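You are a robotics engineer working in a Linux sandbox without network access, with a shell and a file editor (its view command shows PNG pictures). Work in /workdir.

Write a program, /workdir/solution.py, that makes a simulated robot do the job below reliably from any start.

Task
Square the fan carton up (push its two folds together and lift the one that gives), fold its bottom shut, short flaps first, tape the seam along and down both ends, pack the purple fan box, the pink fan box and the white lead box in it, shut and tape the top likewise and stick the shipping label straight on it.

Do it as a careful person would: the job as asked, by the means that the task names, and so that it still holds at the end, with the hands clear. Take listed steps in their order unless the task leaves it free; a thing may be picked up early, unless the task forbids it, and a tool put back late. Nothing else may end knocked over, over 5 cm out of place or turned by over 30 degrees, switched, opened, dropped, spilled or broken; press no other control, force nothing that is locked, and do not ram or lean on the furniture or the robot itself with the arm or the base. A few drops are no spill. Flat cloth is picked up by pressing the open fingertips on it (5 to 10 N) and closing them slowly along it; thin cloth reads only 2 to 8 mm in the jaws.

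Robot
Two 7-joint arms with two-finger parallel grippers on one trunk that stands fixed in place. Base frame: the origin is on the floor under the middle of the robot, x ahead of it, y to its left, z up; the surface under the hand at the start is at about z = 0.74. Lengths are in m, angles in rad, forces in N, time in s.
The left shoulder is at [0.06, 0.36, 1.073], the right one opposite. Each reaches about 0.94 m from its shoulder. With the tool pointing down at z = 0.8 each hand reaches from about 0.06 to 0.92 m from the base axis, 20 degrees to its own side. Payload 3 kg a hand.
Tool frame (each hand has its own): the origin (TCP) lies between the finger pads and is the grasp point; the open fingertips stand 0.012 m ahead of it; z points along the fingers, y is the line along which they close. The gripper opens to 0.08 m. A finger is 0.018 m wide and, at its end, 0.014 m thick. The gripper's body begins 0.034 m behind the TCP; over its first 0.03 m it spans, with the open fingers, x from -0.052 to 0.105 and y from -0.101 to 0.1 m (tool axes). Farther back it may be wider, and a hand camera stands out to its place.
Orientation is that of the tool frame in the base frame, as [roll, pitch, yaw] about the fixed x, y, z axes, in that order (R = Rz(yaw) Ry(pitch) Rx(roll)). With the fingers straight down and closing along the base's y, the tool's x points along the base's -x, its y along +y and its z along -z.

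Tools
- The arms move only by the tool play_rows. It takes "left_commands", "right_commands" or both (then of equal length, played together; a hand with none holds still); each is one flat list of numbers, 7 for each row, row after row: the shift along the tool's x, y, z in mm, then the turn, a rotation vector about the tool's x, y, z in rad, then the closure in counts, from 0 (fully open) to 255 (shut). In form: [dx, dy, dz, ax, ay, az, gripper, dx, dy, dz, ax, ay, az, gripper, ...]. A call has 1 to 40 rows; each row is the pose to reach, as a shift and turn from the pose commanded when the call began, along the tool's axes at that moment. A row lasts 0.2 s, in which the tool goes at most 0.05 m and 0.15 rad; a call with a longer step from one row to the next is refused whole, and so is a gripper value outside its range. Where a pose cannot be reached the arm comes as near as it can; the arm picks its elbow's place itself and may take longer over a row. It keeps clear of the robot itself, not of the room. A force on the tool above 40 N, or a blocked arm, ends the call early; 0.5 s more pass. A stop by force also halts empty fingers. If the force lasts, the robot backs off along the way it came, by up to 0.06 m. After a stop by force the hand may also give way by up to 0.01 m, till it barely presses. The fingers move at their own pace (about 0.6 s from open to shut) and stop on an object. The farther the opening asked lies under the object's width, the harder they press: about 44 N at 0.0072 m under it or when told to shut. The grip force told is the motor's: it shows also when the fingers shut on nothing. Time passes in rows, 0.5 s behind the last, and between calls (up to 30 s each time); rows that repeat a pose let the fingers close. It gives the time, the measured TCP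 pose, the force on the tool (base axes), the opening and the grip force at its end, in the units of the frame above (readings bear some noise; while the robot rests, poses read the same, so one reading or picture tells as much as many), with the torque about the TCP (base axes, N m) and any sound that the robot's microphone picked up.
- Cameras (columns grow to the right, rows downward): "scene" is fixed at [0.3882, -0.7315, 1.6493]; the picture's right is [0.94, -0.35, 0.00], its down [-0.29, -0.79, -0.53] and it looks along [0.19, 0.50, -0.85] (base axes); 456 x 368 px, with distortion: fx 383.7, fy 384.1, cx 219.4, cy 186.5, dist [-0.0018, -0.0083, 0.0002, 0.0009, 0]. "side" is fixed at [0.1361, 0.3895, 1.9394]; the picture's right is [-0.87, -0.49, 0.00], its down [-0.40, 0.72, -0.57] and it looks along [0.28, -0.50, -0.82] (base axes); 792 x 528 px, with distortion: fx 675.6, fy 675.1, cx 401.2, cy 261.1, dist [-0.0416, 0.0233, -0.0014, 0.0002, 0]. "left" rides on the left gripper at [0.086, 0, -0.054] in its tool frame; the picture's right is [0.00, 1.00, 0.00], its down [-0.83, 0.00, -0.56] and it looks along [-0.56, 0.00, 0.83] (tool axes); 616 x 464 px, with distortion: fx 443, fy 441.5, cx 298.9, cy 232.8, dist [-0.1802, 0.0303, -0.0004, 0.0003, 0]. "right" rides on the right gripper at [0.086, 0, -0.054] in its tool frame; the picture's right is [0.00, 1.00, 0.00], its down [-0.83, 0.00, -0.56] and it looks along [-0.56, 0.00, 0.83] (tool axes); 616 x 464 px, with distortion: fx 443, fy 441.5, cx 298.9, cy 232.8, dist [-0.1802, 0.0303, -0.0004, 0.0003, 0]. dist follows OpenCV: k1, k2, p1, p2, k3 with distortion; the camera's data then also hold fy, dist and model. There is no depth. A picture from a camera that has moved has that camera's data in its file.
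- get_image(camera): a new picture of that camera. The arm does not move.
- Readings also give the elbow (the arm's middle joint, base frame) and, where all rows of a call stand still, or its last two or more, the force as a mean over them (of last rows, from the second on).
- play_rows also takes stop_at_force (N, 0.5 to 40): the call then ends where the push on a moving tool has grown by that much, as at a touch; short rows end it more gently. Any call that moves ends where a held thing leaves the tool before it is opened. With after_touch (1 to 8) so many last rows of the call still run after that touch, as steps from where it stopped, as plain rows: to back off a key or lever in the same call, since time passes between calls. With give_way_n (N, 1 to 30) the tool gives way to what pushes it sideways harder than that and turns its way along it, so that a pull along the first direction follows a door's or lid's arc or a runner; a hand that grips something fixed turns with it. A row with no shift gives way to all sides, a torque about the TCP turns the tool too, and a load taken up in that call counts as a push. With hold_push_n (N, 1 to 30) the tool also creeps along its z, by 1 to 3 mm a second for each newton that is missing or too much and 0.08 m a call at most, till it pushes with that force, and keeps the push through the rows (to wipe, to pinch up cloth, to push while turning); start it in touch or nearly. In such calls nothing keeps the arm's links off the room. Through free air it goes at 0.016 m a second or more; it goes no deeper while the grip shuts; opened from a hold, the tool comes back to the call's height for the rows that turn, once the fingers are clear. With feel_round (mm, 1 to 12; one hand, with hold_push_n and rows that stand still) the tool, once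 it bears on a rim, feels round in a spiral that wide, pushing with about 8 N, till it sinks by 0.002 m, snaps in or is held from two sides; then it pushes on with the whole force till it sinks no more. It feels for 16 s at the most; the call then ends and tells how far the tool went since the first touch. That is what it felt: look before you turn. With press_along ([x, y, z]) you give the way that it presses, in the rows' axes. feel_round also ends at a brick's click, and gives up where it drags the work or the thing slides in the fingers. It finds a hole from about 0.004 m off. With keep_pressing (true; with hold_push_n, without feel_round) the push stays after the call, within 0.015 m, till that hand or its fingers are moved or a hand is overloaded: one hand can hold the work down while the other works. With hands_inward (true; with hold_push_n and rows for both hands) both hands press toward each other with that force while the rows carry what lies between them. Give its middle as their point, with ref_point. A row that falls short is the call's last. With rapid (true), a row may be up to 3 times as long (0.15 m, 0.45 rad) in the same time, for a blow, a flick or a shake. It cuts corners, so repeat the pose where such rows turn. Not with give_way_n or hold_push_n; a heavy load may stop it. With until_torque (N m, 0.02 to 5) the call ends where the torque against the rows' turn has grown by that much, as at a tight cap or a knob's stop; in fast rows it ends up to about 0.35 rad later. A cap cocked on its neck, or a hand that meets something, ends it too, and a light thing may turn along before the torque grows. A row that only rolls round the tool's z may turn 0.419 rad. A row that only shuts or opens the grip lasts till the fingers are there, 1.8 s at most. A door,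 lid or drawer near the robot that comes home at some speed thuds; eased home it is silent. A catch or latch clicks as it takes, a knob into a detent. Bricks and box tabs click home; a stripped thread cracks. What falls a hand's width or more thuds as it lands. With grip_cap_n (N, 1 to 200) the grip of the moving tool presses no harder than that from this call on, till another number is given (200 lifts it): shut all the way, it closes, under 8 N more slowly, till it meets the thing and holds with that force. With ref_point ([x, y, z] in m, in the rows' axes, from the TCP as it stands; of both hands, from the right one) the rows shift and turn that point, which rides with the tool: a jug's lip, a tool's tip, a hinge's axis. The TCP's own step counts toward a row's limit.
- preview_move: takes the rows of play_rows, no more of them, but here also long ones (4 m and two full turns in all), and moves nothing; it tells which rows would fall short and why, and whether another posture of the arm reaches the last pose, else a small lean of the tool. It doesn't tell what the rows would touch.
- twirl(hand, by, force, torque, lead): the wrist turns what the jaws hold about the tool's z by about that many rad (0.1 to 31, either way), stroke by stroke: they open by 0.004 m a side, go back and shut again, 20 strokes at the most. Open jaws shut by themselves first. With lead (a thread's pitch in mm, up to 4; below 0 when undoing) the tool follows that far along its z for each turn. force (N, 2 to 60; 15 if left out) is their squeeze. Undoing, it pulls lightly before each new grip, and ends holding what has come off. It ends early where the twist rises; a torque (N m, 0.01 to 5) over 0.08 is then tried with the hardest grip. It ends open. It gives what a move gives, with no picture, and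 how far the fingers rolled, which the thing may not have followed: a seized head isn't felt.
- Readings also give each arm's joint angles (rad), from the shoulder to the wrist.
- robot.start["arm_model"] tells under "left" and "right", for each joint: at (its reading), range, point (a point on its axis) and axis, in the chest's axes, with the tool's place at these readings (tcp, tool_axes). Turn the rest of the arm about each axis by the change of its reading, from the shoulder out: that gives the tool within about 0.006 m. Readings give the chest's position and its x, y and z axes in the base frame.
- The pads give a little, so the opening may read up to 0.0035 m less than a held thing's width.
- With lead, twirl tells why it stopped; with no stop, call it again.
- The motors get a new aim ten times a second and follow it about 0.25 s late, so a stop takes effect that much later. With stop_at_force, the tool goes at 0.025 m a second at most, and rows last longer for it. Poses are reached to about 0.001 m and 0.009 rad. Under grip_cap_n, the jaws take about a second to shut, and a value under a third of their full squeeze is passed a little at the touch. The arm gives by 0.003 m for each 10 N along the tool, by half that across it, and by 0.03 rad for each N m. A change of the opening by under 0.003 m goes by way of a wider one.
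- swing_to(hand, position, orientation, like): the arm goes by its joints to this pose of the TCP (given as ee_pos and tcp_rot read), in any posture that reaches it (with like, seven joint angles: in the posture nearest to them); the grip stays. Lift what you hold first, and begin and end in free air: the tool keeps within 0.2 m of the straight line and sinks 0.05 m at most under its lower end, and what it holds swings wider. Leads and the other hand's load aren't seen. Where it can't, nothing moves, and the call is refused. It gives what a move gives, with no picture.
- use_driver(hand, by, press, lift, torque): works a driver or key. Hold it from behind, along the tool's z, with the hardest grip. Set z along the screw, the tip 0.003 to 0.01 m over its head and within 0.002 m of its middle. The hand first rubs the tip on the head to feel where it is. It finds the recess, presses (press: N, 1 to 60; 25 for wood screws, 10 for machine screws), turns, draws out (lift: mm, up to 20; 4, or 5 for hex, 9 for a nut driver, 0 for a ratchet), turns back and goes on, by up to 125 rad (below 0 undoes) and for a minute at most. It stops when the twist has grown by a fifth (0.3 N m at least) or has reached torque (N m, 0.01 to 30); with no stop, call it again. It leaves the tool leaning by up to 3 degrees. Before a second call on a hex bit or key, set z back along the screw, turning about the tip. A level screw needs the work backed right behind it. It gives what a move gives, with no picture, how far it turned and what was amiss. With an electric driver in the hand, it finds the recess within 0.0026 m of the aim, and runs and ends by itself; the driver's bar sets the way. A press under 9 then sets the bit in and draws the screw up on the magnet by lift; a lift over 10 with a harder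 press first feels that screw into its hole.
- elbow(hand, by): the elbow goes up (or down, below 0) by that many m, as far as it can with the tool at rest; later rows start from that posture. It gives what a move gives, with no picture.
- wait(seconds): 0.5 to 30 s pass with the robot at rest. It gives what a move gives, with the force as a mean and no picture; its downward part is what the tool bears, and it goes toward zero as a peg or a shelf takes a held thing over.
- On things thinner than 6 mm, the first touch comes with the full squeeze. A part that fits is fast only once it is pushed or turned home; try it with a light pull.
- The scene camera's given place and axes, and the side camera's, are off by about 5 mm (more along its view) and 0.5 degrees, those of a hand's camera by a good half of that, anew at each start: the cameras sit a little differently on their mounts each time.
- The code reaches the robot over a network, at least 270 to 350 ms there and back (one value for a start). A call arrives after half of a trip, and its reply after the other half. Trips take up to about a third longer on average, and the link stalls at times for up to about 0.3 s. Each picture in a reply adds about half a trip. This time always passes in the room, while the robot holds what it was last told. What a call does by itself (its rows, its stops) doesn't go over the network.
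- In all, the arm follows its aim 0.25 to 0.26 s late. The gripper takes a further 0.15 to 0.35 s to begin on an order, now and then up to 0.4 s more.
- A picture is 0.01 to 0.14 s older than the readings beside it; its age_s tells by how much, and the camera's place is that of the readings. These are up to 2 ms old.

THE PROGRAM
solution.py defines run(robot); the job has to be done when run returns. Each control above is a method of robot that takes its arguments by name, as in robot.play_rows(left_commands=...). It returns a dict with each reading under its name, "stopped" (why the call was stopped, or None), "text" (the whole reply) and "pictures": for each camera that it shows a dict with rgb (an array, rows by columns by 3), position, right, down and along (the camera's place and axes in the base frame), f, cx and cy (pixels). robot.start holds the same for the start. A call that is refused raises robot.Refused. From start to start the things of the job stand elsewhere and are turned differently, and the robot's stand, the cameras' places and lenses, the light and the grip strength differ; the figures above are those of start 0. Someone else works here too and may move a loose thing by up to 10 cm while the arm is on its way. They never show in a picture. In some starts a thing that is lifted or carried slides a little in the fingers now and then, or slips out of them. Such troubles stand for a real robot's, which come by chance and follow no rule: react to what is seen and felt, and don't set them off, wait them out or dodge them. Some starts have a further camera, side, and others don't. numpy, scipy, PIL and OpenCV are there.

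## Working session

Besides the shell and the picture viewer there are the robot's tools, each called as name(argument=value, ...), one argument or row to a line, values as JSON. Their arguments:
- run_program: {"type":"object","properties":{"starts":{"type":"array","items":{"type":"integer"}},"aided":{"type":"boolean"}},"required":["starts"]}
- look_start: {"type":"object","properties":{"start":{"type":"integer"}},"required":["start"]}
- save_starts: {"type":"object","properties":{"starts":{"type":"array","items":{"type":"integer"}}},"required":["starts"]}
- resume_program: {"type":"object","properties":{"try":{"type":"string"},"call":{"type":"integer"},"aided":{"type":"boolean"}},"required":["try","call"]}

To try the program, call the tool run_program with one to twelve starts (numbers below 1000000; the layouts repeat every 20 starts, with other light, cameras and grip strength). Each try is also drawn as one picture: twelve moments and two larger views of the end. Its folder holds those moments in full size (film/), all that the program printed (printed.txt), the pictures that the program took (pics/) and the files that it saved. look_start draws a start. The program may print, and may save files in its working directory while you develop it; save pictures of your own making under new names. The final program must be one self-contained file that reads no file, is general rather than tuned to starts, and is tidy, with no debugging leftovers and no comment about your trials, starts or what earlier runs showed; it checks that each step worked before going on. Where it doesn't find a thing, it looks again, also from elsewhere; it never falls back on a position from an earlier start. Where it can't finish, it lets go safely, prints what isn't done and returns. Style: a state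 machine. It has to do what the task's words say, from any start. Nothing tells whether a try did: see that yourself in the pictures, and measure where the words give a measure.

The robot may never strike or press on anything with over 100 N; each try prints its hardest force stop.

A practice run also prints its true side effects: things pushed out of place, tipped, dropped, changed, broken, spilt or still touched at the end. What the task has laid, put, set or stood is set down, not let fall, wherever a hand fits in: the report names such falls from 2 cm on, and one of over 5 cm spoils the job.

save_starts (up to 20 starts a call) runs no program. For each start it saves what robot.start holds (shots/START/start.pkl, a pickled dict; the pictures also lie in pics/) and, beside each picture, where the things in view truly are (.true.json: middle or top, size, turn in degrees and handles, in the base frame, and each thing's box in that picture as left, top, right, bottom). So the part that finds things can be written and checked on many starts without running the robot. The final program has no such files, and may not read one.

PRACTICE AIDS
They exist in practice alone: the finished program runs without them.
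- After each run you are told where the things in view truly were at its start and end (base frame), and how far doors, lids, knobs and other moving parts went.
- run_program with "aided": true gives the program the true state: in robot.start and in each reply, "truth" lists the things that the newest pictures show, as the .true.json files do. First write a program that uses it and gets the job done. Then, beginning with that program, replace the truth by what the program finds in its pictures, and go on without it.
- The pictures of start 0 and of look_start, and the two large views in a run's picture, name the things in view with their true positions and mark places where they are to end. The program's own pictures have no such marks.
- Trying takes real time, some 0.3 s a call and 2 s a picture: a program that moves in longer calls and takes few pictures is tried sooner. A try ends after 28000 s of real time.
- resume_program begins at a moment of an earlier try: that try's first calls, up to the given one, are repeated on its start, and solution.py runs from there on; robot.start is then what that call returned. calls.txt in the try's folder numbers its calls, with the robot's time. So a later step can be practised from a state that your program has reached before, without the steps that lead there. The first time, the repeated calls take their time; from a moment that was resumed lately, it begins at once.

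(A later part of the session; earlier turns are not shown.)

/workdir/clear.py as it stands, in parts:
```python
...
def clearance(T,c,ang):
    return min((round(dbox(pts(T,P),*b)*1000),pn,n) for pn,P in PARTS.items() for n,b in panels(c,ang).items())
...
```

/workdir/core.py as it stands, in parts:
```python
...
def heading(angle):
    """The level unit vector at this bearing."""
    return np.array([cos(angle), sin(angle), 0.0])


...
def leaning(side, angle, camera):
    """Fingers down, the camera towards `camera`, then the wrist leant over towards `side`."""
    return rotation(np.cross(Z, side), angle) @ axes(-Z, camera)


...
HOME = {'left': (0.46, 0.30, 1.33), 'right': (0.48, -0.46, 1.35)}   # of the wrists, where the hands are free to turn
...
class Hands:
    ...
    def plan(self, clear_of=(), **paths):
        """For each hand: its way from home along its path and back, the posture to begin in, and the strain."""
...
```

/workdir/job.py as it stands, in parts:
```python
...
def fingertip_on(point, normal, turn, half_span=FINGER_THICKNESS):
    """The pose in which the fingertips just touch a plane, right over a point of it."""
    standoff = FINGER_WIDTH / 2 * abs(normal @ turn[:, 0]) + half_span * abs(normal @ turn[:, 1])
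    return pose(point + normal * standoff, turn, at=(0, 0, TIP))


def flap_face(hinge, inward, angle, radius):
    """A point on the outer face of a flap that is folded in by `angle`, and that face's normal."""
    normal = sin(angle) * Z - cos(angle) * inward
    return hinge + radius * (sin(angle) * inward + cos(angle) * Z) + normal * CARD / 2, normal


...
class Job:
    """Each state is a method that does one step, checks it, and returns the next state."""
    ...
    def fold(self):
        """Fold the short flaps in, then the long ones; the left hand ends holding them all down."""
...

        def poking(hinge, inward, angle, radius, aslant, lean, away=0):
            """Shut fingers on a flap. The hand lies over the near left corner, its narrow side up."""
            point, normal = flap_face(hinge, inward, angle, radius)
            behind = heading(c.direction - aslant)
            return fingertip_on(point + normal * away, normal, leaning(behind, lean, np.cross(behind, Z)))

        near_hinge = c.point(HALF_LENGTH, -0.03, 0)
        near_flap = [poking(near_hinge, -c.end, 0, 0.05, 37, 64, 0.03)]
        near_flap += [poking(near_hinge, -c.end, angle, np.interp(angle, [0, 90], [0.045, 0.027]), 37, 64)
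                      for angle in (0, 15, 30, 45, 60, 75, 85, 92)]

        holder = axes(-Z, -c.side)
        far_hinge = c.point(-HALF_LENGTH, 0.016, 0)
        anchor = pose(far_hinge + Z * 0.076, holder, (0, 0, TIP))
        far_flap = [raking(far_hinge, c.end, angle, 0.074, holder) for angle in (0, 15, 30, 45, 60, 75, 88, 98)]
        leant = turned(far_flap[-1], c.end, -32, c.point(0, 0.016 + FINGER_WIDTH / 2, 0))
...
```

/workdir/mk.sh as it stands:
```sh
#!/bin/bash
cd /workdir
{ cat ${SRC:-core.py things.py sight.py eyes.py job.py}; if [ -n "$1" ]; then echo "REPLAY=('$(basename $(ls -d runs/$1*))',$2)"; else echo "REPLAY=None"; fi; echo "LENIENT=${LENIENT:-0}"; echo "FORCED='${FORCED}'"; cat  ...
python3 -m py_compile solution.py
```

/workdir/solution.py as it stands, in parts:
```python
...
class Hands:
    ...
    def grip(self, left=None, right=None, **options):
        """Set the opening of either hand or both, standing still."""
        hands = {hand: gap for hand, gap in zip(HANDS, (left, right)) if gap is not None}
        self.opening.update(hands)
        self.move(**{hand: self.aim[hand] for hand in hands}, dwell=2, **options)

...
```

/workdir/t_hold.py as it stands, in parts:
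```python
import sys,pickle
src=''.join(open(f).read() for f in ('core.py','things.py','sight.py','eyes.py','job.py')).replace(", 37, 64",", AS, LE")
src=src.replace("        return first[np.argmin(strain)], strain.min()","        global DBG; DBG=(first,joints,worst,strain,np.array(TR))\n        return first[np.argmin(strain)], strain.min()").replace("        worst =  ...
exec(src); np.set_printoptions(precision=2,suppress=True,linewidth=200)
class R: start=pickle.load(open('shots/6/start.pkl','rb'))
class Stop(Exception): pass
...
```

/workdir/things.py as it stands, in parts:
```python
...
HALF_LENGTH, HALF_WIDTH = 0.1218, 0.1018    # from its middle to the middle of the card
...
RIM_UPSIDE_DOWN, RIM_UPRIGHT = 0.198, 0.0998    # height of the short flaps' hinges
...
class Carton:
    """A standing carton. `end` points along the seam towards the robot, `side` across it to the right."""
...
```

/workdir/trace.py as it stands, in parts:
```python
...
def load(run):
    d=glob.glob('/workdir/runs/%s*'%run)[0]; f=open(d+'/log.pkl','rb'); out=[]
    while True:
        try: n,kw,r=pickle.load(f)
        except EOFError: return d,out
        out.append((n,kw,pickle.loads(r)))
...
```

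```bash
cd /workdir && export OMP_NUM_THREADS=1 OPENBLAS_NUM_THREADS=1 && sed -i "1s/.*/exec(''.join(open(f).read() for f in ('core.py','things.py','sight.py','eyes.py','job.py')))/" clear.py && cat > t_cl.py <<'E'
src=open('clear.py').read().split("if __name__")[0]; exec(src)
c=Carton(.58,-.14,197,90,RIM_UPRIGHT)
def poking(hinge, inward, angle, radius, aslant, lean, away=0):
    point, normal = flap_face(hinge, inward, angle, radius)
    behind = heading(c.direction - aslant)
    return fingertip_on(point + normal * away, normal, leaning(behind, lean, np.cross(behind, Z)))
for AS,L in((37,64),(25,64),(25,56),(20,60),(37,56)):
    print(AS,L,[clearance(poking(c.point(HALF_LENGTH,-.03,0),-c.end,a,np.interp(a,[0,90],[.045,.027]),AS,L),c,dict(near=a)) for a in(0,30,60,75,92)])
E
python3 t_cl.py
```

```text
37 64 [(17, 'body', 'near'), (16, 'cam', 'left'), (14, 'body', 'walls'), (9, 'body', 'walls'), (4, 'body', 'walls')]
25 64 [(22, 'body', 'near'), (16, 'cam', 'left'), (16, 'cam', 'left'), (16, 'cam', 'left'), (13, 'body', 'walls')]
25 56 [(17, 'body', 'near'), (13, 'cam', 'left'), (13, 'cam', 'left'), (13, 'cam', 'left'), (13, 'cam', 'left')]
20 60 [(21, 'body', 'near'), (14, 'cam', 'left'), (13, 'cam', 'left'), (13, 'cam', 'left'), (13, 'cam', 'left')]
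37 56 [(13, 'cam', 'left'), (13, 'cam', 'left'), (13, 'cam', 'left'), (13, 'body', 'walls'), (8, 'body', 'walls')]
```

```bash
cd /workdir && export OMP_NUM_THREADS=1 OPENBLAS_NUM_THREADS=1 && cat > scan3.py <<'E'
import sys,pickle,itertools
src=''.join(open(f).read() for f in ('core.py','things.py','sight.py','eyes.py','job.py'))
exec(src.replace(", 37, 64",", AS, LE"))
class R: start=pickle.load(open('shots/6/start.pkl','rb'))
class Stop(Exception): pass
def one(a):
    global AS,LE
    rim,x=a; o='%.2f '%x
    for y in (-.14,-.20,-.27):
        d=290-140*x+88*y; o+='|%d'%d
        for AS,LE,hm in ((37,64,HOME['left']),(25,56,HOME['left']),(30,58,HOME['left']),(25,56,(.40,.25,1.30)),(25,56,(.36,.2,1.28))):
            j=Job(R); h=j.hands; c=j.carton=Carton(x,y,d,90,rim); got={}; h.home['left']=hm
            def prep(**p): got.update(h.plan(left=p['left'],clear_of=p['right'])); raise Stop
            h.prepare=prep
            try: j.fold()
            except Stop: pass
            o+=' %3.1f'%min(9.9,got['left'][2])
    return o
from multiprocessing import Pool
with Pool(2) as p:
    for rim in (RIM_UPRIGHT,RIM_UPSIDE_DOWN):
        for o in p.imap(one,[(rim,x) for x in (.39,.44,.48,.52,.55,.58,.61,.64)]): print(o,flush=True)
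E
time python3 scan3.py
```

```text
0.39 |223 0.1 0.0 0.0 0.1 0.1|217 0.0 0.0 0.0 0.1 0.1|211 0.0 0.0 0.0 0.1 0.1
0.44 |216 0.0 0.0 0.0 0.1 0.1|210 0.0 0.0 0.0 0.0 0.1|204 0.0 0.0 0.0 0.0 0.1
0.48 |210 0.0 0.0 0.0 0.0 0.1|205 0.0 0.0 0.0 0.0 0.1|199 0.1 0.0 0.0 0.1 0.1
0.52 |204 0.0 0.0 0.0 0.0 0.1|199 0.1 0.0 0.0 0.0 0.1|193 0.2 0.0 0.1 0.1 0.1
0.55 |200 0.1 0.0 0.0 0.0 0.1|195 0.1 0.0 0.1 0.1 0.1|189 9.9 0.3 0.8 0.1 0.1
0.58 |196 0.2 0.2 0.2 0.1 0.1|191 9.9 0.5 0.4 0.3 0.2|185 1.9 3.3 0.5 2.9 0.8
0.61 |192 6.3 0.7 0.4 1.1 0.7|187 1.9 0.6 0.4 1.0 1.1|180 1.1 0.7 0.3 1.2 0.8
0.64 |188 1.9 0.4 0.5 0.5 0.6|182 9.4 0.4 0.4 0.4 0.4|176 1.2 0.6 0.4 1.2 0.5
0.39 |223 0.0 0.0 0.0 0.1 0.1|217 0.0 0.0 0.0 0.0 0.1|211 0.0 0.0 0.0 0.0 0.1
0.44 |216 0.0 0.0 0.0 0.0 0.1|210 0.0 0.0 0.0 0.0 0.1|204 0.0 0.0 0.0 0.0 0.1
0.48 |210 0.0 0.0 0.0 0.0 0.1|205 0.0 0.0 0.0 0.0 0.1|199 0.1 0.0 0.0 0.0 0.1
0.52 |204 0.0 0.0 0.0 0.0 0.1|199 0.1 0.0 0.0 0.0 0.1|193 0.1 0.0 0.0 0.0 0.1
0.55 |200 0.1 0.0 0.0 0.0 0.1|195 0.1 0.0 0.0 0.0 0.1|189 0.1 0.0 0.1 0.1 0.1
0.58 |196 0.2 0.0 0.0 0.0 0.1|191 0.1 0.0 0.1 0.1 0.1|185 0.1 0.2 2.6 0.1 0.2
0.61 |192 0.2 0.2 0.3 0.2 0.2|187 0.1 0.6 3.8 0.5 0.4|180 0.1 0.2 1.0 0.3 1.7
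0.64 |188 0.3 5.2 0.1 9.9 0.8|182 0.2 9.9 0.1 4.5 4.4|176 0.1 0.9 0.1 0.5 0.4
real	0m25.961s
user	0m48.796s
sys	0m0.135s
```

```bash
cd /workdir && export OMP_NUM_THREADS=1 OPENBLAS_NUM_THREADS=1 && sed -i 's/, 37, 64/, 30, 58/' job.py && grep -n "30, 58" job.py && FORCED=taped ./mk.sh; (nohup timeout 1500 python3 fake.py > fake_all.txt 2>&1 &)
```

```text
300:        near_flap = [poking(near_hinge, -c.end, 0, 0.05, 30, 58, 0.03)]
301:        near_flap += [poking(near_hinge, -c.end, angle, np.interp(angle, [0, 90], [0.045, 0.027]), 30, 58)
```

run_program(
  starts=[41,57,44,53],
  aided=true,
)

```text
start 41: the program ran to its end; ended at 266 s after 113 calls; force stops 0; side effects: none; picture: runs/047_start41/film.png
truly, at the start (base frame, m): fan carton middle [0.39, -0.078, 0.742], turned -78.0 degrees; purple fan box middle [0.338, 0.208, 0.778], turned -99.0 degrees; fan carton inside top [0.346, -0.087, 0.844], turned -78.0 degrees; pink fan box middle [0.422, 0.315, 0.778], turned -102.0 degrees; white lead box middle [0.312, 0.112, 0.76], turned -103.0 degrees; shipping label middle [0.54, 0.139, 0.815], turned -84.0 degrees; label feeder middle [0.566, 0.142, 0.777], turned -84.0 degrees; leaflet middle [0.73, -0.244, 0.873], turned -87.0 degrees; red scrap tray middle [0.498, 0.475, 0.755], turned -90.0 degrees; fan carton back top flap middle [0.531, -0.252, 0.753], turned to 0.0 degrees (shut 90.0, open 0.0); fan carton front top flap middle [0.489, -0.057, 0.742], turned to 0.0 degrees (shut 90.0, open 0.0); fan carton left top flap middle [0.481, -0.038, 0.749], turned to 0.0 degrees (shut 90.0, open 0.0); fan carton back wall middle [0.432, -0.274, 0.753], turned to 178.0 degrees (shut 90.0, open 0.0); new impeller middle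 [0.373, 0.515, 0.752], turned -90.0 degrees; fan carton left wall middle [0.386, -0.058, 0.749], turned to 2.0 degrees (shut 90.0, open 0.0)
truly, at the end (base frame, m): fan carton middle [0.289, -0.145, 0.891], turned -142.0 degrees; purple fan box middle [0.338, 0.208, 0.778], turned -99.0 degrees; fan carton inside top [0.351, -0.225, 0.936], turned -142.0 degrees; pink fan box middle [0.422, 0.315, 0.778], turned -102.0 degrees; white lead box middle [0.312, 0.112, 0.76], turned -103.0 degrees; shipping label middle [0.54, 0.139, 0.815], turned -84.0 degrees; fan carton front bottom flap middle [0.289, -0.145, 0.993], turned to 0.1 degrees (shut 90.0, open 0.0); fan carton back bottom flap middle [0.471, -0.234, 0.993], turned to 0.0 degrees (shut 90.0, open 0.0); fan carton right bottom flap middle [0.284, -0.264, 0.989], turned to -0.0 degrees (shut 90.0, open 0.0); fan carton left bottom flap middle [0.476, -0.114, 0.989], turned to 0.0 degrees (shut 90.0, open 0.0); fan carton back wall middle [0.471, -0.234, 0.891], turned to 63.5 degrees (shut 90.0, open 0.0); fan carton right wall middle [0.285, -0.265, 0.891], turned to 116.5 degrees (shut 90.0, open 0.0); fan carton left wall middle [0.476, -0.114, 0.891], turned to 116.5 degrees (shut 90.0, open 0.0); fan carton back top flap middle [0.471, -0.234, 0.79], turned to 0.1 degrees (shut 90.0, open 0.0); fan carton front top flap middle [0.289, -0.145, 0.79], turned to 0.6 degrees (shut 90.0, open 0.0); fan carton right top flap middle [0.284, -0.264, 0.794], turned to -0.0 degrees (shut 90.0, open 0.0)
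truly, parts that move: fan carton back top flap turns from 90 (shut) to 0 (open) degrees: 0 at the start, 0 to 0.1 on the way, 0.1 at the end; fan carton front top flap turns from 90 (shut) to 0 (open) degrees: 0 at the start, 0 to 0.6 on the way, 0.6 at the end; fan carton left top flap turns from 90 (shut) to 0 (open) degrees: 0 at the start, 0 to 0 on the way, 0 at the end; fan carton back wall turns from 90 (shut) to 0 (open) degrees: 178 at the start, 45 to 178 on the way, 63.5 at the end; fan carton left wall turns from 90 (shut) to 0 (open) degrees: 2 at the start, 2 to 135 on the way, 116.5 at the end; fan carton back bottom flap turns from 90 (shut) to 0 (open) degrees: 0 at the start, 0 to 0 on the way, 0 at the end; fan carton right wall turns from 90 (shut) to 0 (open) degrees: 2 at the start, 2 to 135 on the way, 116.5 at the end; fan carton right top flap turns from 90 (shut) to 0 (open) degrees: -0 at the start, -0 to -0 on the way, -0 at the end
#68   square failed: a move was cut short: out of reach
#81   square failed: a move was cut short: out of reach
#94   square failed: a move was cut short: out of reach
#107   square failed: a move was cut short: out of reach
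#113 Not done: square the carton up; shut and tape the bottom; pack the purple box; pack the pink box; pack the white box; shut and tape the top; stick the label on.

start 57: the program ran to its end; ended at 664 s after 280 calls; force stops 0; side effects: pk lilac broken; picture: runs/047_start57/film.png
truly, at the start (base frame, m): fan carton middle [0.695, -0.16, 0.742], turned -83.0 degrees; purple fan box middle [0.652, 0.084, 0.778], turned -91.0 degrees; fan carton inside top [0.651, -0.165, 0.843], turned -83.0 degrees; pink fan box middle [0.638, 0.204, 0.778], turned 79.0 degrees; white lead box middle [0.663, 0.016, 0.76], turned -89.0 degrees; shipping label middle [0.828, 0.038, 0.815], turned -94.0 degrees; fan carton left bottom flap middle [0.596, -0.152, 0.749], turned to 0.0 degrees (shut 90.0, open 0.0); fan carton front bottom flap middle [0.594, -0.172, 0.742], turned to 0.0 degrees (shut 90.0, open 0.0); fan carton back bottom flap middle [0.62, -0.371, 0.753], turned to 0.0 degrees (shut 90.0, open 0.0); fan carton left wall middle [0.692, -0.14, 0.749], turned to 2.0 degrees (shut 90.0, open 0.0); fan carton back wall middle [0.72, -0.358, 0.753], turned to 178.0 degrees (shut 90.0, open 0.0); fan carton left top flap middle [0.789, -0.127, 0.749], turned to 0.0 degrees (shut 90.0, open 0.0); fan carton front top flap middle [0.795, -0.147, 0.742], turned to 0.0 degrees (shut 90.0, open 0.0)
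truly, at the end (base frame, m): fan carton middle [0.629, -0.047, 0.792], turned 0.0 degrees; purple fan box middle [0.652, 0.087, 0.778], turned -92.0 degrees; fan carton inside top [0.63, -0.149, 0.748], turned 0.0 degrees; pink fan box middle [0.638, 0.204, 0.778], turned 79.0 degrees; white lead box middle [0.663, 0.016, 0.76], turned -89.0 degrees; shipping label middle [0.828, 0.038, 0.815], turned -94.0 degrees; fan carton back top flap middle [0.637, -0.25, 0.894], turned to 0.6 degrees (shut 90.0, open 0.0); fan carton front top flap middle [0.629, -0.047, 0.894], turned to 0.2 degrees (shut 90.0, open 0.0)
truly, parts that move: fan carton left bottom flap turns from 90 (shut) to 0 (open) degrees: 0 at the start, -0.3 to 95.3 on the way, 89.8 at the end; fan carton front bottom flap turns from 90 (shut) to 0 (open) degrees: 0 at the start, 0 to 90.2 on the way, 90 at the end; fan carton back bottom flap turns from 90 (shut) to 0 (open) degrees: 0 at the start, -13.2 to 90.2 on the way, 89.8 at the end; fan carton left wall turns from 90 (shut) to 0 (open) degrees: 2 at the start, 2 to 135 on the way, 88.1 at the end; fan carton back wall turns from 90 (shut) to 0 (open) degrees: 178 at the start, 45 to 178 on the way, 91.9 at the end; fan carton left top flap turns from 90 (shut) to 0 (open) degrees: 0 at the start, 0 to 0.1 on the way, 0 at the end; fan carton front top flap turns from 90 (shut) to 0 (open) degrees: 0 at the start, -0.6 to 2.1 on the way, 0.2 at the end; fan carton back top flap turns from 90 (shut) to 0 (open) degrees: 0 at the start, -0.3 to 4.6 on the way, 0.6 at the end
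#111    pivot 0.0
#180    taped False
#208   pack failed: the purple box was missed
#217    inside False
#228   pack failed: the purple box was missed
#237    inside False
#248   pack failed: the purple box was missed
#257    inside False
#268   pack failed: the purple box was missed
#277    inside False
#280 Not done: pack the purple box; pack the pink box; pack the white box; shut and tape the top; stick the label on.

start 44: the program ran to its end; ended at 451 s after 186 calls; force stops 0; side effects: none; picture: runs/047_start44/film.png
truly, at the start (base frame, m): fan carton middle [0.448, -0.12, 0.742], turned -90.0 degrees; purple fan box middle [0.404, 0.074, 0.778], turned -90.0 degrees; fan carton inside top [0.403, -0.12, 0.843], turned -90.0 degrees; pink fan box middle [0.361, 0.295, 0.778], turned -160.0 degrees; white lead box middle [0.529, 0.243, 0.76], turned -3.0 degrees; shipping label middle [0.568, 0.11, 0.815], turned -90.0 degrees; red scrap tray middle [0.548, 0.425, 0.755], turned -90.0 degrees; label feeder middle [0.594, 0.11, 0.777], turned -90.0 degrees; new impeller middle [0.423, 0.465, 0.752], turned -90.0 degrees; fan carton left top flap middle [0.545, -0.1, 0.749], turned to 0.0 degrees (shut 90.0, open 0.0); fan carton left wall middle [0.448, -0.1, 0.749], turned to 2.0 degrees (shut 90.0, open 0.0); fan carton front top flap middle [0.549, -0.12, 0.742], turned to 0.0 degrees (shut 90.0, open 0.0); fan carton left bottom flap middle [0.351, -0.1, 0.749], turned to 0.0 degrees (shut 90.0, open 0.0); fan carton back top flap middle [0.549, -0.32, 0.753], turned to 0.0 degrees (shut 90.0, open 0.0); fan carton back wall middle [0.448, -0.32, 0.753], turned to 178.0 degrees (shut 90.0, open 0.0); fan carton front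 bottom flap middle [0.347, -0.12, 0.742], turned to 0.0 degrees (shut 90.0, open 0.0)
truly, at the end (base frame, m): fan carton middle [0.413, -0.07, 0.891], turned -149.0 degrees; purple fan box middle [0.404, 0.074, 0.778], turned -90.0 degrees; fan carton inside top [0.466, -0.157, 0.936], turned -149.0 degrees; pink fan box middle [0.361, 0.295, 0.778], turned -160.0 degrees; white lead box middle [0.529, 0.243, 0.76], turned -3.0 degrees; shipping label middle [0.568, 0.11, 0.815], turned -90.0 degrees; fan carton front bottom flap middle [0.414, -0.07, 0.993], turned to 0.3 degrees (shut 90.0, open 0.0); fan carton back bottom flap middle [0.52, -0.243, 0.993], turned to 0.0 degrees (shut 90.0, open 0.0); fan carton right bottom flap middle [0.362, -0.219, 0.989], turned to -0.0 degrees (shut 90.0, open 0.0)
truly, parts that move: fan carton left top flap turns from 90 (shut) to 0 (open) degrees: 0 at the start, 0 to 0 on the way, 0 at the end; fan carton left wall turns from 90 (shut) to 0 (open) degrees: 2 at the start, 2 to 135 on the way, 90.8 at the end; fan carton front top flap turns from 90 (shut) to 0 (open) degrees: 0 at the start, 0 to 1.3 on the way, 1 at the end; fan carton left bottom flap turns from 90 (shut) to 0 (open) degrees: 0 at the start, -0.3 to 0.1 on the way, 0.1 at the end; fan carton back top flap turns from 90 (shut) to 0 (open) degrees: 0 at the start, -0.2 to 1.6 on the way, 1 at the end; fan carton back wall turns from 90 (shut) to 0 (open) degrees: 178 at the start, 45 to 178 on the way, 89.2 at the end; fan carton front bottom flap turns from 90 (shut) to 0 (open) degrees: 0 at the start, -0.7 to 0.4 on the way, 0.3 at the end; fan carton right top flap turns from 90 (shut) to 0 (open) degrees: -0 at the start, -0 to -0 on the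 way, -0 at the end
#62   fold failed: a move was cut short: out of reach
#94   fold failed: a move was cut short: out of reach
#126   fold failed: a move was cut short: out of reach
#158   fold failed: a move was cut short: out of reach
#186 Not done: shut and tape the bottom; pack the purple box; pack the pink box; pack the white box; shut and tape the top; stick the label on.

start 53: the program ran to its end; ended at 460 s after 186 calls; force stops 0; side effects: none; picture: runs/047_start53/film.png
truly, at the start (base frame, m): fan carton middle [0.468, -0.225, 0.742], turned -96.0 degrees; purple fan box middle [0.412, 0.044, 0.778], turned -96.0 degrees; fan carton inside top [0.424, -0.221, 0.843], turned -96.0 degrees; pink fan box middle [0.489, 0.155, 0.778], turned -111.0 degrees; white lead box middle [0.505, -0.043, 0.76], turned -100.0 degrees; shipping label middle [0.652, -0.024, 0.815], turned -87.0 degrees; fan carton back wall middle [0.449, -0.424, 0.753], turned to 178.0 degrees (shut 90.0, open 0.0); fan carton back bottom flap middle [0.348, -0.414, 0.753], turned to 0.0 degrees (shut 90.0, open 0.0); fan carton right wall middle [0.447, -0.445, 0.745], turned to 2.0 degrees (shut 90.0, open 0.0); fan carton left wall middle [0.47, -0.205, 0.749], turned to 2.0 degrees (shut 90.0, open 0.0); fan carton back top flap middle [0.55, -0.434, 0.753], turned to 0.0 degrees (shut 90.0, open 0.0); fan carton right bottom flap middle [0.35, -0.435, 0.745], turned to -0.0 degrees (shut 90.0, open 0.0); fan carton left bottom flap middle [0.373, -0.196, 0.749], turned to 0.0 degrees (shut 90.0, open 0.0); fan carton front bottom flap middle [0.368, -0.215, 0.742], turned to 0.0 degrees (shut 90.0, open 0.0); fan carton right top flap middle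 [0.544, -0.454, 0.745], turned to -0.0 degrees (shut 90.0, open 0.0); fan carton left top flap middle [0.567, -0.215, 0.749], turned to 0.0 degrees (shut 90.0, open 0.0)
truly, at the end (base frame, m): fan carton middle [0.493, -0.152, 0.891], turned -165.0 degrees; purple fan box middle [0.412, 0.044, 0.778], turned -96.0 degrees; fan carton inside top [0.521, -0.25, 0.936], turned -165.0 degrees; pink fan box middle [0.489, 0.155, 0.778], turned -111.0 degrees; white lead box middle [0.505, -0.043, 0.76], turned -100.0 degrees; shipping label middle [0.652, -0.024, 0.815], turned -87.0 degrees; fan carton back bottom flap middle [0.547, -0.349, 0.993], turned to -0.2 degrees (shut 90.0, open 0.0); fan carton front bottom flap middle [0.493, -0.152, 0.993], turned to -0.1 degrees (shut 90.0, open 0.0)
truly, parts that move: fan carton back wall turns from 90 (shut) to 0 (open) degrees: 178 at the start, 45 to 178 on the way, 90.3 at the end; fan carton back bottom flap turns from 90 (shut) to 0 (open) degrees: 0 at the start, -0.4 to 0.7 on the way, -0.2 at the end; fan carton right wall turns from 90 (shut) to 0 (open) degrees: 2 at the start, 2 to 135 on the way, 89.7 at the end; fan carton left wall turns from 90 (shut) to 0 (open) degrees: 2 at the start, 2 to 135 on the way, 89.7 at the end; fan carton back top flap turns from 90 (shut) to 0 (open) degrees: 0 at the start, 0 to 1.7 on the way, 1.5 at the end; fan carton right bottom flap turns from 90 (shut) to 0 (open) degrees: -0 at the start, -0 to 0.9 on the way, 0.9 at the end; fan carton left bottom flap turns from 90 (shut) to 0 (open) degrees: 0 at the start, -0.1 to 0.3 on the way, 0.1 at the end; fan carton front bottom flap turns from 90 (shut) to 0 (open) degrees: 0 at the start, -0.4 to 0.4 on the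 way, -0.1 at the end
#62   fold failed: a move was cut short: out of reach
#94   fold failed: a move was cut short: out of reach
#126   fold failed: a move was cut short: out of reach
#158   fold failed: a move was cut short: out of reach
#186 Not done: shut and tape the bottom; pack the purple box; pack the pink box; pack the white box; shut and tape the top; stick the label on.
```

```bash
cd /workdir; cat fake_all.txt; cat trace.py; python3 trace.py 047_start44 56 63 q; python3 trace.py 047_start41 60 69 q
```

```text
 0 sta:0.52,-0.35,221 squ:0.52,-0.27,193 L-48 tur:0.48,-0.32,180 squ:0.52,-0.27,193 L-48 t=992
     stand_up: lJ 0.054 j3@sta236
     check_standing: rC -0.005 carton:13@loo25
     fold: HH 0.002 l37/body@fol333
     fold: HH 0.002 l37/body@fol333
 1 sta:0.38,-0.17,221 squ:0.42,-0.17,215 L-48 tur:0.41,-0.12,180 squ:0.38,-0.23,216 L-66 t=1043
     fold: HH 0.002 l37/body@fol333
     end_tape: rC 0.008 handle@rol429
     fold: AA 0.018 l13/9@fol341; HH 0.002 l37/body@fol333
     start_tape: rC 0.008 leaflet:link12@sta448
     end_tape: rC 0.001 handle@rol429
     label: AA 0.016 l8/8@lab699
 2 sta:0.53,-0.24,221 squ:0.54,-0.19,198 L-54 tur:0.53,-0.23,180 squ:0.54,-0.14,202 L-66 t=1011
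     fold: HH 0.002 l37/body@fol333
     fold: HH 0.002 l37/body@fol333
 3 sta:0.46,-0.36,221 squ:0.50,-0.31,192 L-48 tur:0.46,-0.36,180 squ:0.46,-0.25,204 L-48 t=1040
     stand_up: lJ 0.060 j5@pla224
     check_standing: rC -0.005 carton:13@loo25
     fold: HH 0.002 l37/body@fol333
     white: rC 0.003 label:h18@pac627
     fold: HH 0.002 l37/body@fol333
     end_tape: rC 0.008 handle@end491
 4 sta:0.43,-0.24,221 squ:0.47,-0.16,210 L-48 tur:0.46,-0.15,180 squ:0.43,-0.22,210 L-48 t=986
     fold: HH 0.002 l37/body@fol333
     turn_over: lC 0.002 purple:h54@tur557
     white: lC 0.007 label:h56@pac626
     fold: HH 0.002 l37/body@fol333
     end_tape: rC -0.003 handle@end488
 5 sta:0.43,-0.25,221 squ:0.47,-0.18,207 L-48 tur:0.46,-0.22,180 squ:0.43,-0.22,210 L-48 t=992
     fold: HH 0.002 l37/body@fol333
     fold: HH 0.002 l37/body@fol333
     end_tape: rC -0.002 handle@end488
 6 sta:0.52,-0.16,221 squ:0.52,-0.14,204 L-60 tur:0.48,-0.15,180 squ:0.52,-0.14,204 L-60 t=980
     fold: HH 0.002 l37/body@fol333
     fold: HH 0.002 l37/body@fol333
     label: AA 0.011 l39/8@lab703
 7 sta:0.43,-0.15,221 squ:0.47,-0.16,209 L-48 tur:0.46,-0.12,180 squ:0.43,-0.22,210 L-48 t=989
     fold: HH 0.002 l37/body@fol333
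     fold: HH 0.002 l37/body@fol333
     end_tape: rC -0.002 handle@end488
 8 sta:0.43,-0.18,221 squ:0.47,-0.16,210 L-48 tur:0.46,-0.18,180 squ:0.43,-0.22,210 L-48 t=1010
     fold: HH 0.002 l37/body@fol333
     fold: HH 0.002 l37/body@fol333
     end_tape: rC -0.002 handle@end488
     label: AA 0.018 l37/9@lab703
 9 sta:0.52,-0.31,221 squ:0.52,-0.23,197 L-48 tur:0.47,-0.27,180 squ:0.52,-0.23,197 L-54 t=1009
     check_standing: rC -0.005 carton:13@loo25
     fold: HH 0.002 l37/body@fol333
     fold: HH 0.002 l37/body@fol333
10 sta:0.52,-0.20,221 squ:0.52,-0.14,204 L-60 tur:0.48,-0.17,180 squ:0.52,-0.14,204 L-60 t=982
     fold: HH 0.002 l37/body@fol333
     white: lC 0.001 label:h24@pac627
     fold: HH 0.002 l37/body@fol333
11 sta:0.52,-0.18,221 squ:0.52,-0.14,204 L-60 tur:0.50,-0.17,180 squ:0.52,-0.14,204 L-60 t=983
     fold: HH 0.002 l37/body@fol333
     fold: HH 0.002 l37/body@fol333
     label: AA -0.008 l8/6@lab703; HH 0.004 r8/body@lab703
12 sta:0.48,-0.29,221 squ:0.52,-0.23,197 L-48 tur:0.46,-0.25,180 squ:0.48,-0.18,207 L-48 t=988
     check_standing: rC 0.006 carton:90@loo25
     fold: HH 0.002 l37/body@fol333
     fold: HH 0.002 l37/body@fol333
13 sta:0.48,-0.32,221 squ:0.52,-0.25,195 L-48 tur:0.46,-0.27,180 squ:0.48,-0.20,205 L-48 t=995
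     check_standing: rC -0.005 carton:40@loo25
     fold: HH 0.002 l37/body@fol333
     fold: HH 0.002 l37/body@fol333
14 sta:0.38,-0.25,221 squ:0.42,-0.19,214 L-48 tur:0.41,-0.22,180 squ:0.38,-0.23,216 L-66 t=1003
     check_standing: rE -0.008 [ 0.4  -0.4   1.08]@loo25
     fold: HH 0.002 l37/body@fol333
     end_tape: rC 0.006 handle@rol429
     square: rJ 0.026 j4@car266
     fold: AA 0.018 l13/9@fol341; HH 0.002 l37/body@fol333
     start_tape: rC 0.008 leaflet:link12@sta448
     end_tape: rC 0.001 handle@rol429
     label: AA 0.016 l12/0@lab703
15 sta:0.48,-0.25,221 squ:0.52,-0.18,201 L-54 tur:0.46,-0.24,180 squ:0.48,-0.18,207 L-48 t=1003
     stand_up: rC 0.002 red:h33@pla224
     fold: HH 0.002 l37/body@fol333
     fold: HH 0.002 l37/body@fol333
16 sta:0.54,-0.22,221 squ:0.55,-0.14,200 L-66 tur:0.54,-0.19,180 squ:0.55,-0.14,200 L-66 t=987
     fold: HH 0.002 l37/body@fol333
     fold: HH 0.002 l37/body@fol333
17 sta:0.63,-0.25,221 squ:0.64,-0.16,186 L-66 tur:0.63,-0.15,180 whi:0.63,-0.21,180 squ:0.64,-0.16,186 L-66 t=1046
     stand_up: lJ 0.056 j4@pla224
     fold: HH 0.002 l37/body@fol333
     return_gun: rC 0.006 leaflet:h104@put382
     fold: HH 0.002 l37/body@fol333
     return_gun: rC 0.006 leaflet:h104@put382
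18 sta:0.57,-0.24,221 squ:0.57,-0.17,194 L-66 tur:0.57,-0.22,180 squ:0.57,-0.16,196 L-66 t=991
     stand_up: lC 0.006 white:h76@pla224
     fold: HH 0.002 l37/body@fol333
     fold: HH 0.002 l37/body@fol333
     label: AA 0.018 l39/9@lab702
19 sta:0.38,-0.24,221 squ:0.42,-0.18,215 L-48 tur:0.41,-0.22,180 squ:0.38,-0.23,216 L-66 t=1026
     stand_up: rJ 0.015 j2@pla224
     fold: HH 0.002 l37/body@fol333
     end_tape: rC 0.007 handle@rol429
     square: rJ 0.026 j4@car266
     fold: AA 0.018 l13/9@fol341; HH 0.002 l37/body@fol333
     end_tape: rC 0.001 handle@rol429
     label: AA 0.016 l12/0@lab703
"""trace.py RUN [from to] [q]"""
import sys,glob,pickle,re,numpy as np
def load(run):
    d=glob.glob('/workdir/runs/%s*'%run)[0]; f=open(d+'/log.pkl','rb'); out=[]
    while True:
        try: n,kw,r=pickle.load(f)
        except EOFError: return d,out
        out.append((n,kw,pickle.loads(r)))
if __name__=='__main__':
    d,L=load(sys.argv[1]); src=open(d+'/solution.py').read().split('\n'); a=[int(x) for x in sys.argv[2:] if x.lstrip('-').isdigit()]; a=(a+[0,10**6][len(a):]); T={}; last=''
    if a[0]<0: a[0]+=len(L)
    for i,(n,kw,r) in enumerate(L):
        if isinstance(r,dict):
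            for t in r.get('truth',[]): T[t['name']]=t
        if not a[0]<=i<=a[1] or n=='start': continue
        w=kw.get('where',[]); line=src[w[0][1]-1].strip().replace('hands.','').replace('self.','')[:34] if w else ''
        if isinstance(r,str): print(i,n,line,'REFUSED',r); continue
        if n=='get_image':
            if 'p' in sys.argv[2:]: print(i,'pic',kw['camera'])
            continue
        o='%d %s%s|'%(i,'' if n=='play_rows' else n[:5]+' ',line)
        for h in('left','right'):
            if h+'_commands' in kw or kw.get('hand')==h or np.linalg.norm(r[h+'_force'])>2.5:
                o+=' %s F%s g%.0f'%(h[0].upper(),','.join('%.0f'%x for x in r[h+'_force']),r[h+'_finger_gap']*1000)
                if 'x' in sys.argv[2:]: o+=' '+','.join('%.0f'%(x*1000) for x in r[h+'_ee_pos'])
                if 'q' in sys.argv[2:]: o+=' q'+','.join('%.1f'%x for x in r[h+'_joint angles'])
                if 'm' in sys.argv[2:]: o+=' M'+','.join('%.2f'%x for x in r[h+'_moment'])
        s=' '.join(''.join(w[0] for w in k.split()[2:])+'=%.0f'%t['now'] for k,t in sorted(T.items()) if abs(t.get('now',0))>2.5 and 'back wall' not in k and 'right wall' not in k)
        if 'fan carton' in T: c=T['fan carton']; s+=' c%s/%d/%d'%(','.join('%.0f'%(x*1000) for x in c['centre']),c['yaw'],c['tilt'])
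        if s!=last: o+=' | '+s; last=s
        ex=[l for l in r['text'].split('\n') if not l.startswith(('t:','left_','right_','chest','left joints','right joints','stops so far','head'))]
        print(o,' '.join('TOUCH' if 'as much as was asked' in l else '!!'+l[:170] for l in ex))
56 prepare(left=[shifted(near_flap[0]| L F1,0,0 g0 q0.2,-0.5,-0.0,2.4,0.0,1.2,-0.8 R F-0,-0,0 g50 q-0.2,-0.4,-0.0,2.2,0.0,1.3,-1.7 | lw=88 c420,-65,891/-149/90 
57 swing prepare(left=[shifted(near_flap[0]| L F-0,1,-0 g0 q0.3,-0.3,-0.3,2.3,-1.0,0.1,-0.6 
58 swing prepare(left=[shifted(near_flap[0]| R F-0,0,0 g50 q-0.2,-0.4,0.0,2.2,0.0,1.3,0.8 
59 prepare(left=[shifted(near_flap[0]| L F-0,-0,0 g0 q0.5,0.1,0.9,2.2,-1.2,1.2,0.5 R F0,0,-0 g50 q0.0,0.1,0.4,1.9,-0.1,1.1,1.6 
60 move(right=anchor, speed=0.1)| R F0,0,1 g50 q0.0,0.2,0.4,2.0,-0.1,1.0,1.6 
61 grip(right=0)| R F-0,0,1 g3 q0.0,0.2,0.4,2.0,-0.1,1.0,1.6 | lw=88 c421,-65,891/-149/90 
62 move(left=near_flap[0])| L F-1,0,0 g0 q0.6,0.3,0.9,2.1,-1.3,1.3,0.6 | lw=88 c422,-65,892/-149/90 !!left hand out of reach, approached as far as the arm can: row 2 (row 2: the arm would meet the other arm; short by 0.021 m and 0.0 rad)
63 grip(**{hand: min(gap(hand) + 0.01| L F1,-0,-0 g17 q0.6,0.3,0.9,2.1,-1.3,1.3,0.6 R F1,1,0 g19 q0.0,0.2,0.4,2.0,-0.1,1.0,1.6 | lw=88 c422,-64,891/-149/90 
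60 swing prepare(**{hand: [p] for hand, p i| L F1,0,-0 g40 q0.1,-0.5,0.0,2.4,0.0,1.2,-0.8 | lw=116 c289,-145,891/-142/90 
61 swing prepare(**{hand: [p] for hand, p i| R F-0,0,0 g40 q-0.2,-0.4,-0.0,2.3,0.0,1.2,-1.7 
62 prepare(**{hand: [p] for hand, p i| L F-0,-0,-1 g40 q0.3,-0.3,0.5,1.6,0.2,1.8,-0.1 R F0,-0,0 g40 q-0.1,-0.6,0.1,1.9,0.1,1.9,-1.5 
65 prepare(**together([pinches(0, 0.0| L F-0,-0,-0 g50 q0.2,-0.5,-0.0,2.4,0.0,1.2,-0.8 R F1,0,0 g50 q-0.2,-0.4,-0.1,2.2,-0.0,1.3,-1.7 
66 swing prepare(**together([pinches(0, 0.0| L F0,0,-0 g50 q-0.6,-0.6,0.6,2.4,0.3,1.3,0.5 
67 swing prepare(**together([pinches(0, 0.0| R F-1,-0,-0 g50 q-0.9,-0.5,0.5,2.2,0.2,1.3,-1.1 
68 prepare(**together([pinches(0, 0.0| L F0,0,-0 g50 q-0.5,-0.5,1.4,2.1,0.5,1.2,1.3 R F-0,1,0 g50 q-0.4,-0.7,0.5,2.6,0.4,1.2,-0.8 !!left hand out of reach, approached as far as the arm can: row 11 (row 11: the arm would meet the other arm; short by 0.021 m and 0.0 rad)
69 grip(**{hand: min(gap(hand) + 0.01| L F1,0,-0 g66 q-0.5,-0.5,1.4,2.1,0.5,1.2,1.3 R F-0,-0,-0 g66 q-0.4,-0.7,0.5,2.6,0.4,1.2,-0.8 
```

View /workdir/runs/047_start57/film.png

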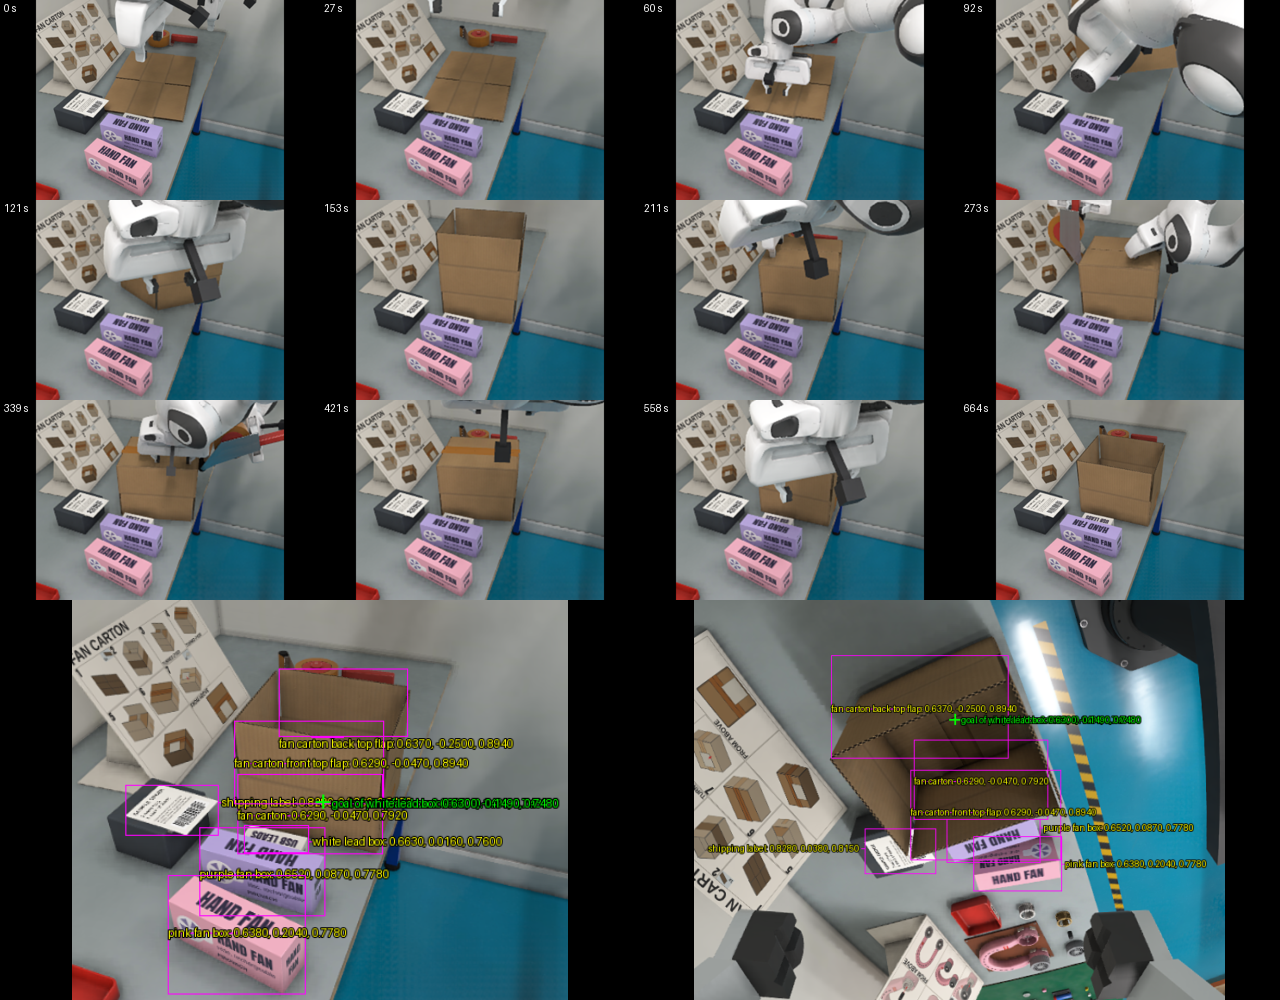

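```bash
cd /workdir && python3 trace.py 047_start57 196 230 x; python3 - <<'E'
import sys; sys.path.insert(0,'/workdir')
from trace import load
for run in ('047_start57','045_start22','045_start26','045_start30','045_start36'):
    d,L=load(run)
    src=open(d+'/solution.py').read().split('\n')
    for i,(n,kw,r) in enumerate(L):
        w=kw.get('where',[])
        if isinstance(r,dict) and w and 'grip(' in src[w[0][1]-1] and w[0][0] in('pack','take_gun') and max(r['left_grasp_force'],r['right_grasp_force'])>3:
            print(run,i,w[0][0],[ (round(r[h+'_finger_gap'],4),r[h+'_grasp_force']) for h in('left','right')],r.get('heard'))
E
```

```text
198 park(other(hand))| L F-1,0,0 g80 470,286,1124 | bbf=90 fbf=90 lbf=90 lw=88 rbf=90 c629,-47,792/0/90 
199 swing park(other(hand))| L F-0,-1,-0 g80 461,300,1123 
200 park(other(hand))| L F0,-1,-0 g80 360,581,1193 
201 prepare(clear_of, **paths)| R F1,0,0 g74 483,-453,1173 
202 swing prepare(clear_of, **paths)| R F1,0,0 g74 480,-460,1173 
203 prepare(clear_of, **paths)| R F0,0,0 g74 673,86,1056 
205 move(**{hand: path[1] for hand, pa| R F0,0,0 g74 630,86,862 
207 move(**stages['pick'], speed=0.05)| R F-1,-0,0 g74 631,86,806 
208 grip(**{hand: 0})| R F0,0,2 g50 631,86,807 
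209 grip(**{hand: min(gap(hand) + 0.01| L F0,0,-1 g80 360,580,1193 R F1,-1,0 g66 631,86,806 
210 shift(**{hand: Z * 0.01 - aim[hand| L F0,-1,-0 g80 360,580,1233 R F-0,-0,0 g66 630,86,846 
211 shift(**{hand: Z * np.clip(TABLE +| L F1,0,-1 g80 361,580,1234 R F-0,0,-0 g66 630,88,1019 
212 prepare(**{hand: [p] for hand, p i| L F-0,-0,0 g80 461,300,1123 R F0,-0,1 g66 480,-456,1176 
213 swing prepare(**{hand: [p] for hand, p i| L F1,-0,-1 g80 472,285,1124 
214 swing prepare(**{hand: [p] for hand, p i| R F-0,-0,-1 g66 484,-452,1173 
215 prepare(**{hand: [p] for hand, p i| L F1,0,1 g80 497,30,1273 R F-0,1,-0 g66 555,-322,1269 
218 park(other(hand))| L F0,-0,-0 g80 471,286,1123 
219 swing park(other(hand))| L F0,1,-0 g80 461,300,1123 
220 park(other(hand))| L F-0,0,-0 g80 359,581,1192 
221 prepare(clear_of, **paths)| R F0,-1,-1 g73 483,-452,1173 
222 swing prepare(clear_of, **paths)| R F1,-0,0 g73 480,-460,1173 
223 prepare(clear_of, **paths)| R F1,-1,0 g73 672,85,1056 
225 move(**{hand: path[1] for hand, pa| R F0,0,-1 g73 631,87,860 
227 move(**stages['pick'], speed=0.05)| R F1,1,0 g73 631,87,806 
228 grip(**{hand: 0})| R F-0,1,1 g49 631,87,806 !!heard: crack
229 grip(**{hand: min(gap(hand) + 0.01| L F1,-1,0 g80 360,580,1192 R F0,0,-0 g65 631,87,806 
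230 shift(**{hand: Z * 0.01 - aim[hand| L F1,-0,-0 g80 361,581,1233 R F0,-1,-1 g65 631,87,845 
047_start57 104 take_gun [(0.0802, 0.1), (0.0218, 41.8)] None
047_start57 208 pack [(0.0803, 0.1), (0.0497, 38.3)] None
047_start57 228 pack [(0.0803, 0.1), (0.0487, 40.1)] crack
047_start57 248 pack [(0.0803, 0.0), (0.0489, 41.6)] None
047_start57 268 pack [(0.0803, 0.0), (0.0486, 41.4)] None
045_start22 107 take_gun [(0.0803, 0.1), (0.0221, 23.9)] None
045_start22 189 pack [(0.0803, 0.1), (0.0527, 23.9)] None
045_start22 195 pack [(0.0803, 0.0), (0.0, 17.1)] None
045_start22 219 pack [(0.0532, 24.1), (0.0302, 0.1)] None
045_start22 225 pack [(0.0002, 18.8), (0.0302, 0.0)] None
045_start22 249 pack [(0.0297, 0.1), (0.039, 23.6)] None
045_start22 312 take_gun [(0.0799, 0.0), (0.0221, 23.8)] None
045_start26 91 take_gun [(0.0803, 0.1), (0.0221, 27.0)] None
045_start26 173 pack [(0.0529, 26.5), (0.08, 0.0)] None
045_start26 179 pack [(0.0001, 21.3), (0.08, 0.1)] None
045_start26 203 pack [(0.053, 27.4), (0.08, 0.1)] None
045_start26 209 pack [(0.0002, 20.5), (0.08, 0.1)] None
045_start26 233 pack [(0.0388, 26.6), (0.08, 0.0)] None
045_start26 297 take_gun [(0.08, 0.1), (0.0219, 27.0)] None
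045_start30 108 take_gun [(0.0797, 0.0), (0.0221, 20.7)] None
045_start30 187 pack [(0.0529, 21.2), (0.0798, 0.1)] None
045_start30 193 pack [(0.0, 16.0), (0.0798, 0.1)] None
045_start30 217 pack [(0.0527, 20.5), (0.0798, 0.0)] None
045_start30 223 pack [(0.0, 17.1), (0.0798, 0.1)] None
045_start30 247 pack [(0.0392, 21.0), (0.0798, 0.0)] None
045_start30 311 take_gun [(0.0798, 0.1), (0.0219, 20.8)] None
045_start36 91 take_gun [(0.08, 0.2), (0.0219, 22.7)] None
045_start36 170 pack [(0.0799, 0.0), (0.0529, 23.6)] None
045_start36 176 pack [(0.0799, 0.0), (0.0001, 18.4)] None
045_start36 200 pack [(0.0529, 23.5), (0.0303, 0.0)] None
045_start36 206 pack [(0.0001, 17.0), (0.0303, 0.1)] None
045_start36 246 pack [(0.0403, 0.1), (0.0389, 22.5)] None
045_start36 309 take_gun [(0.0798, 0.1), (0.0219, 23.0)] None
```

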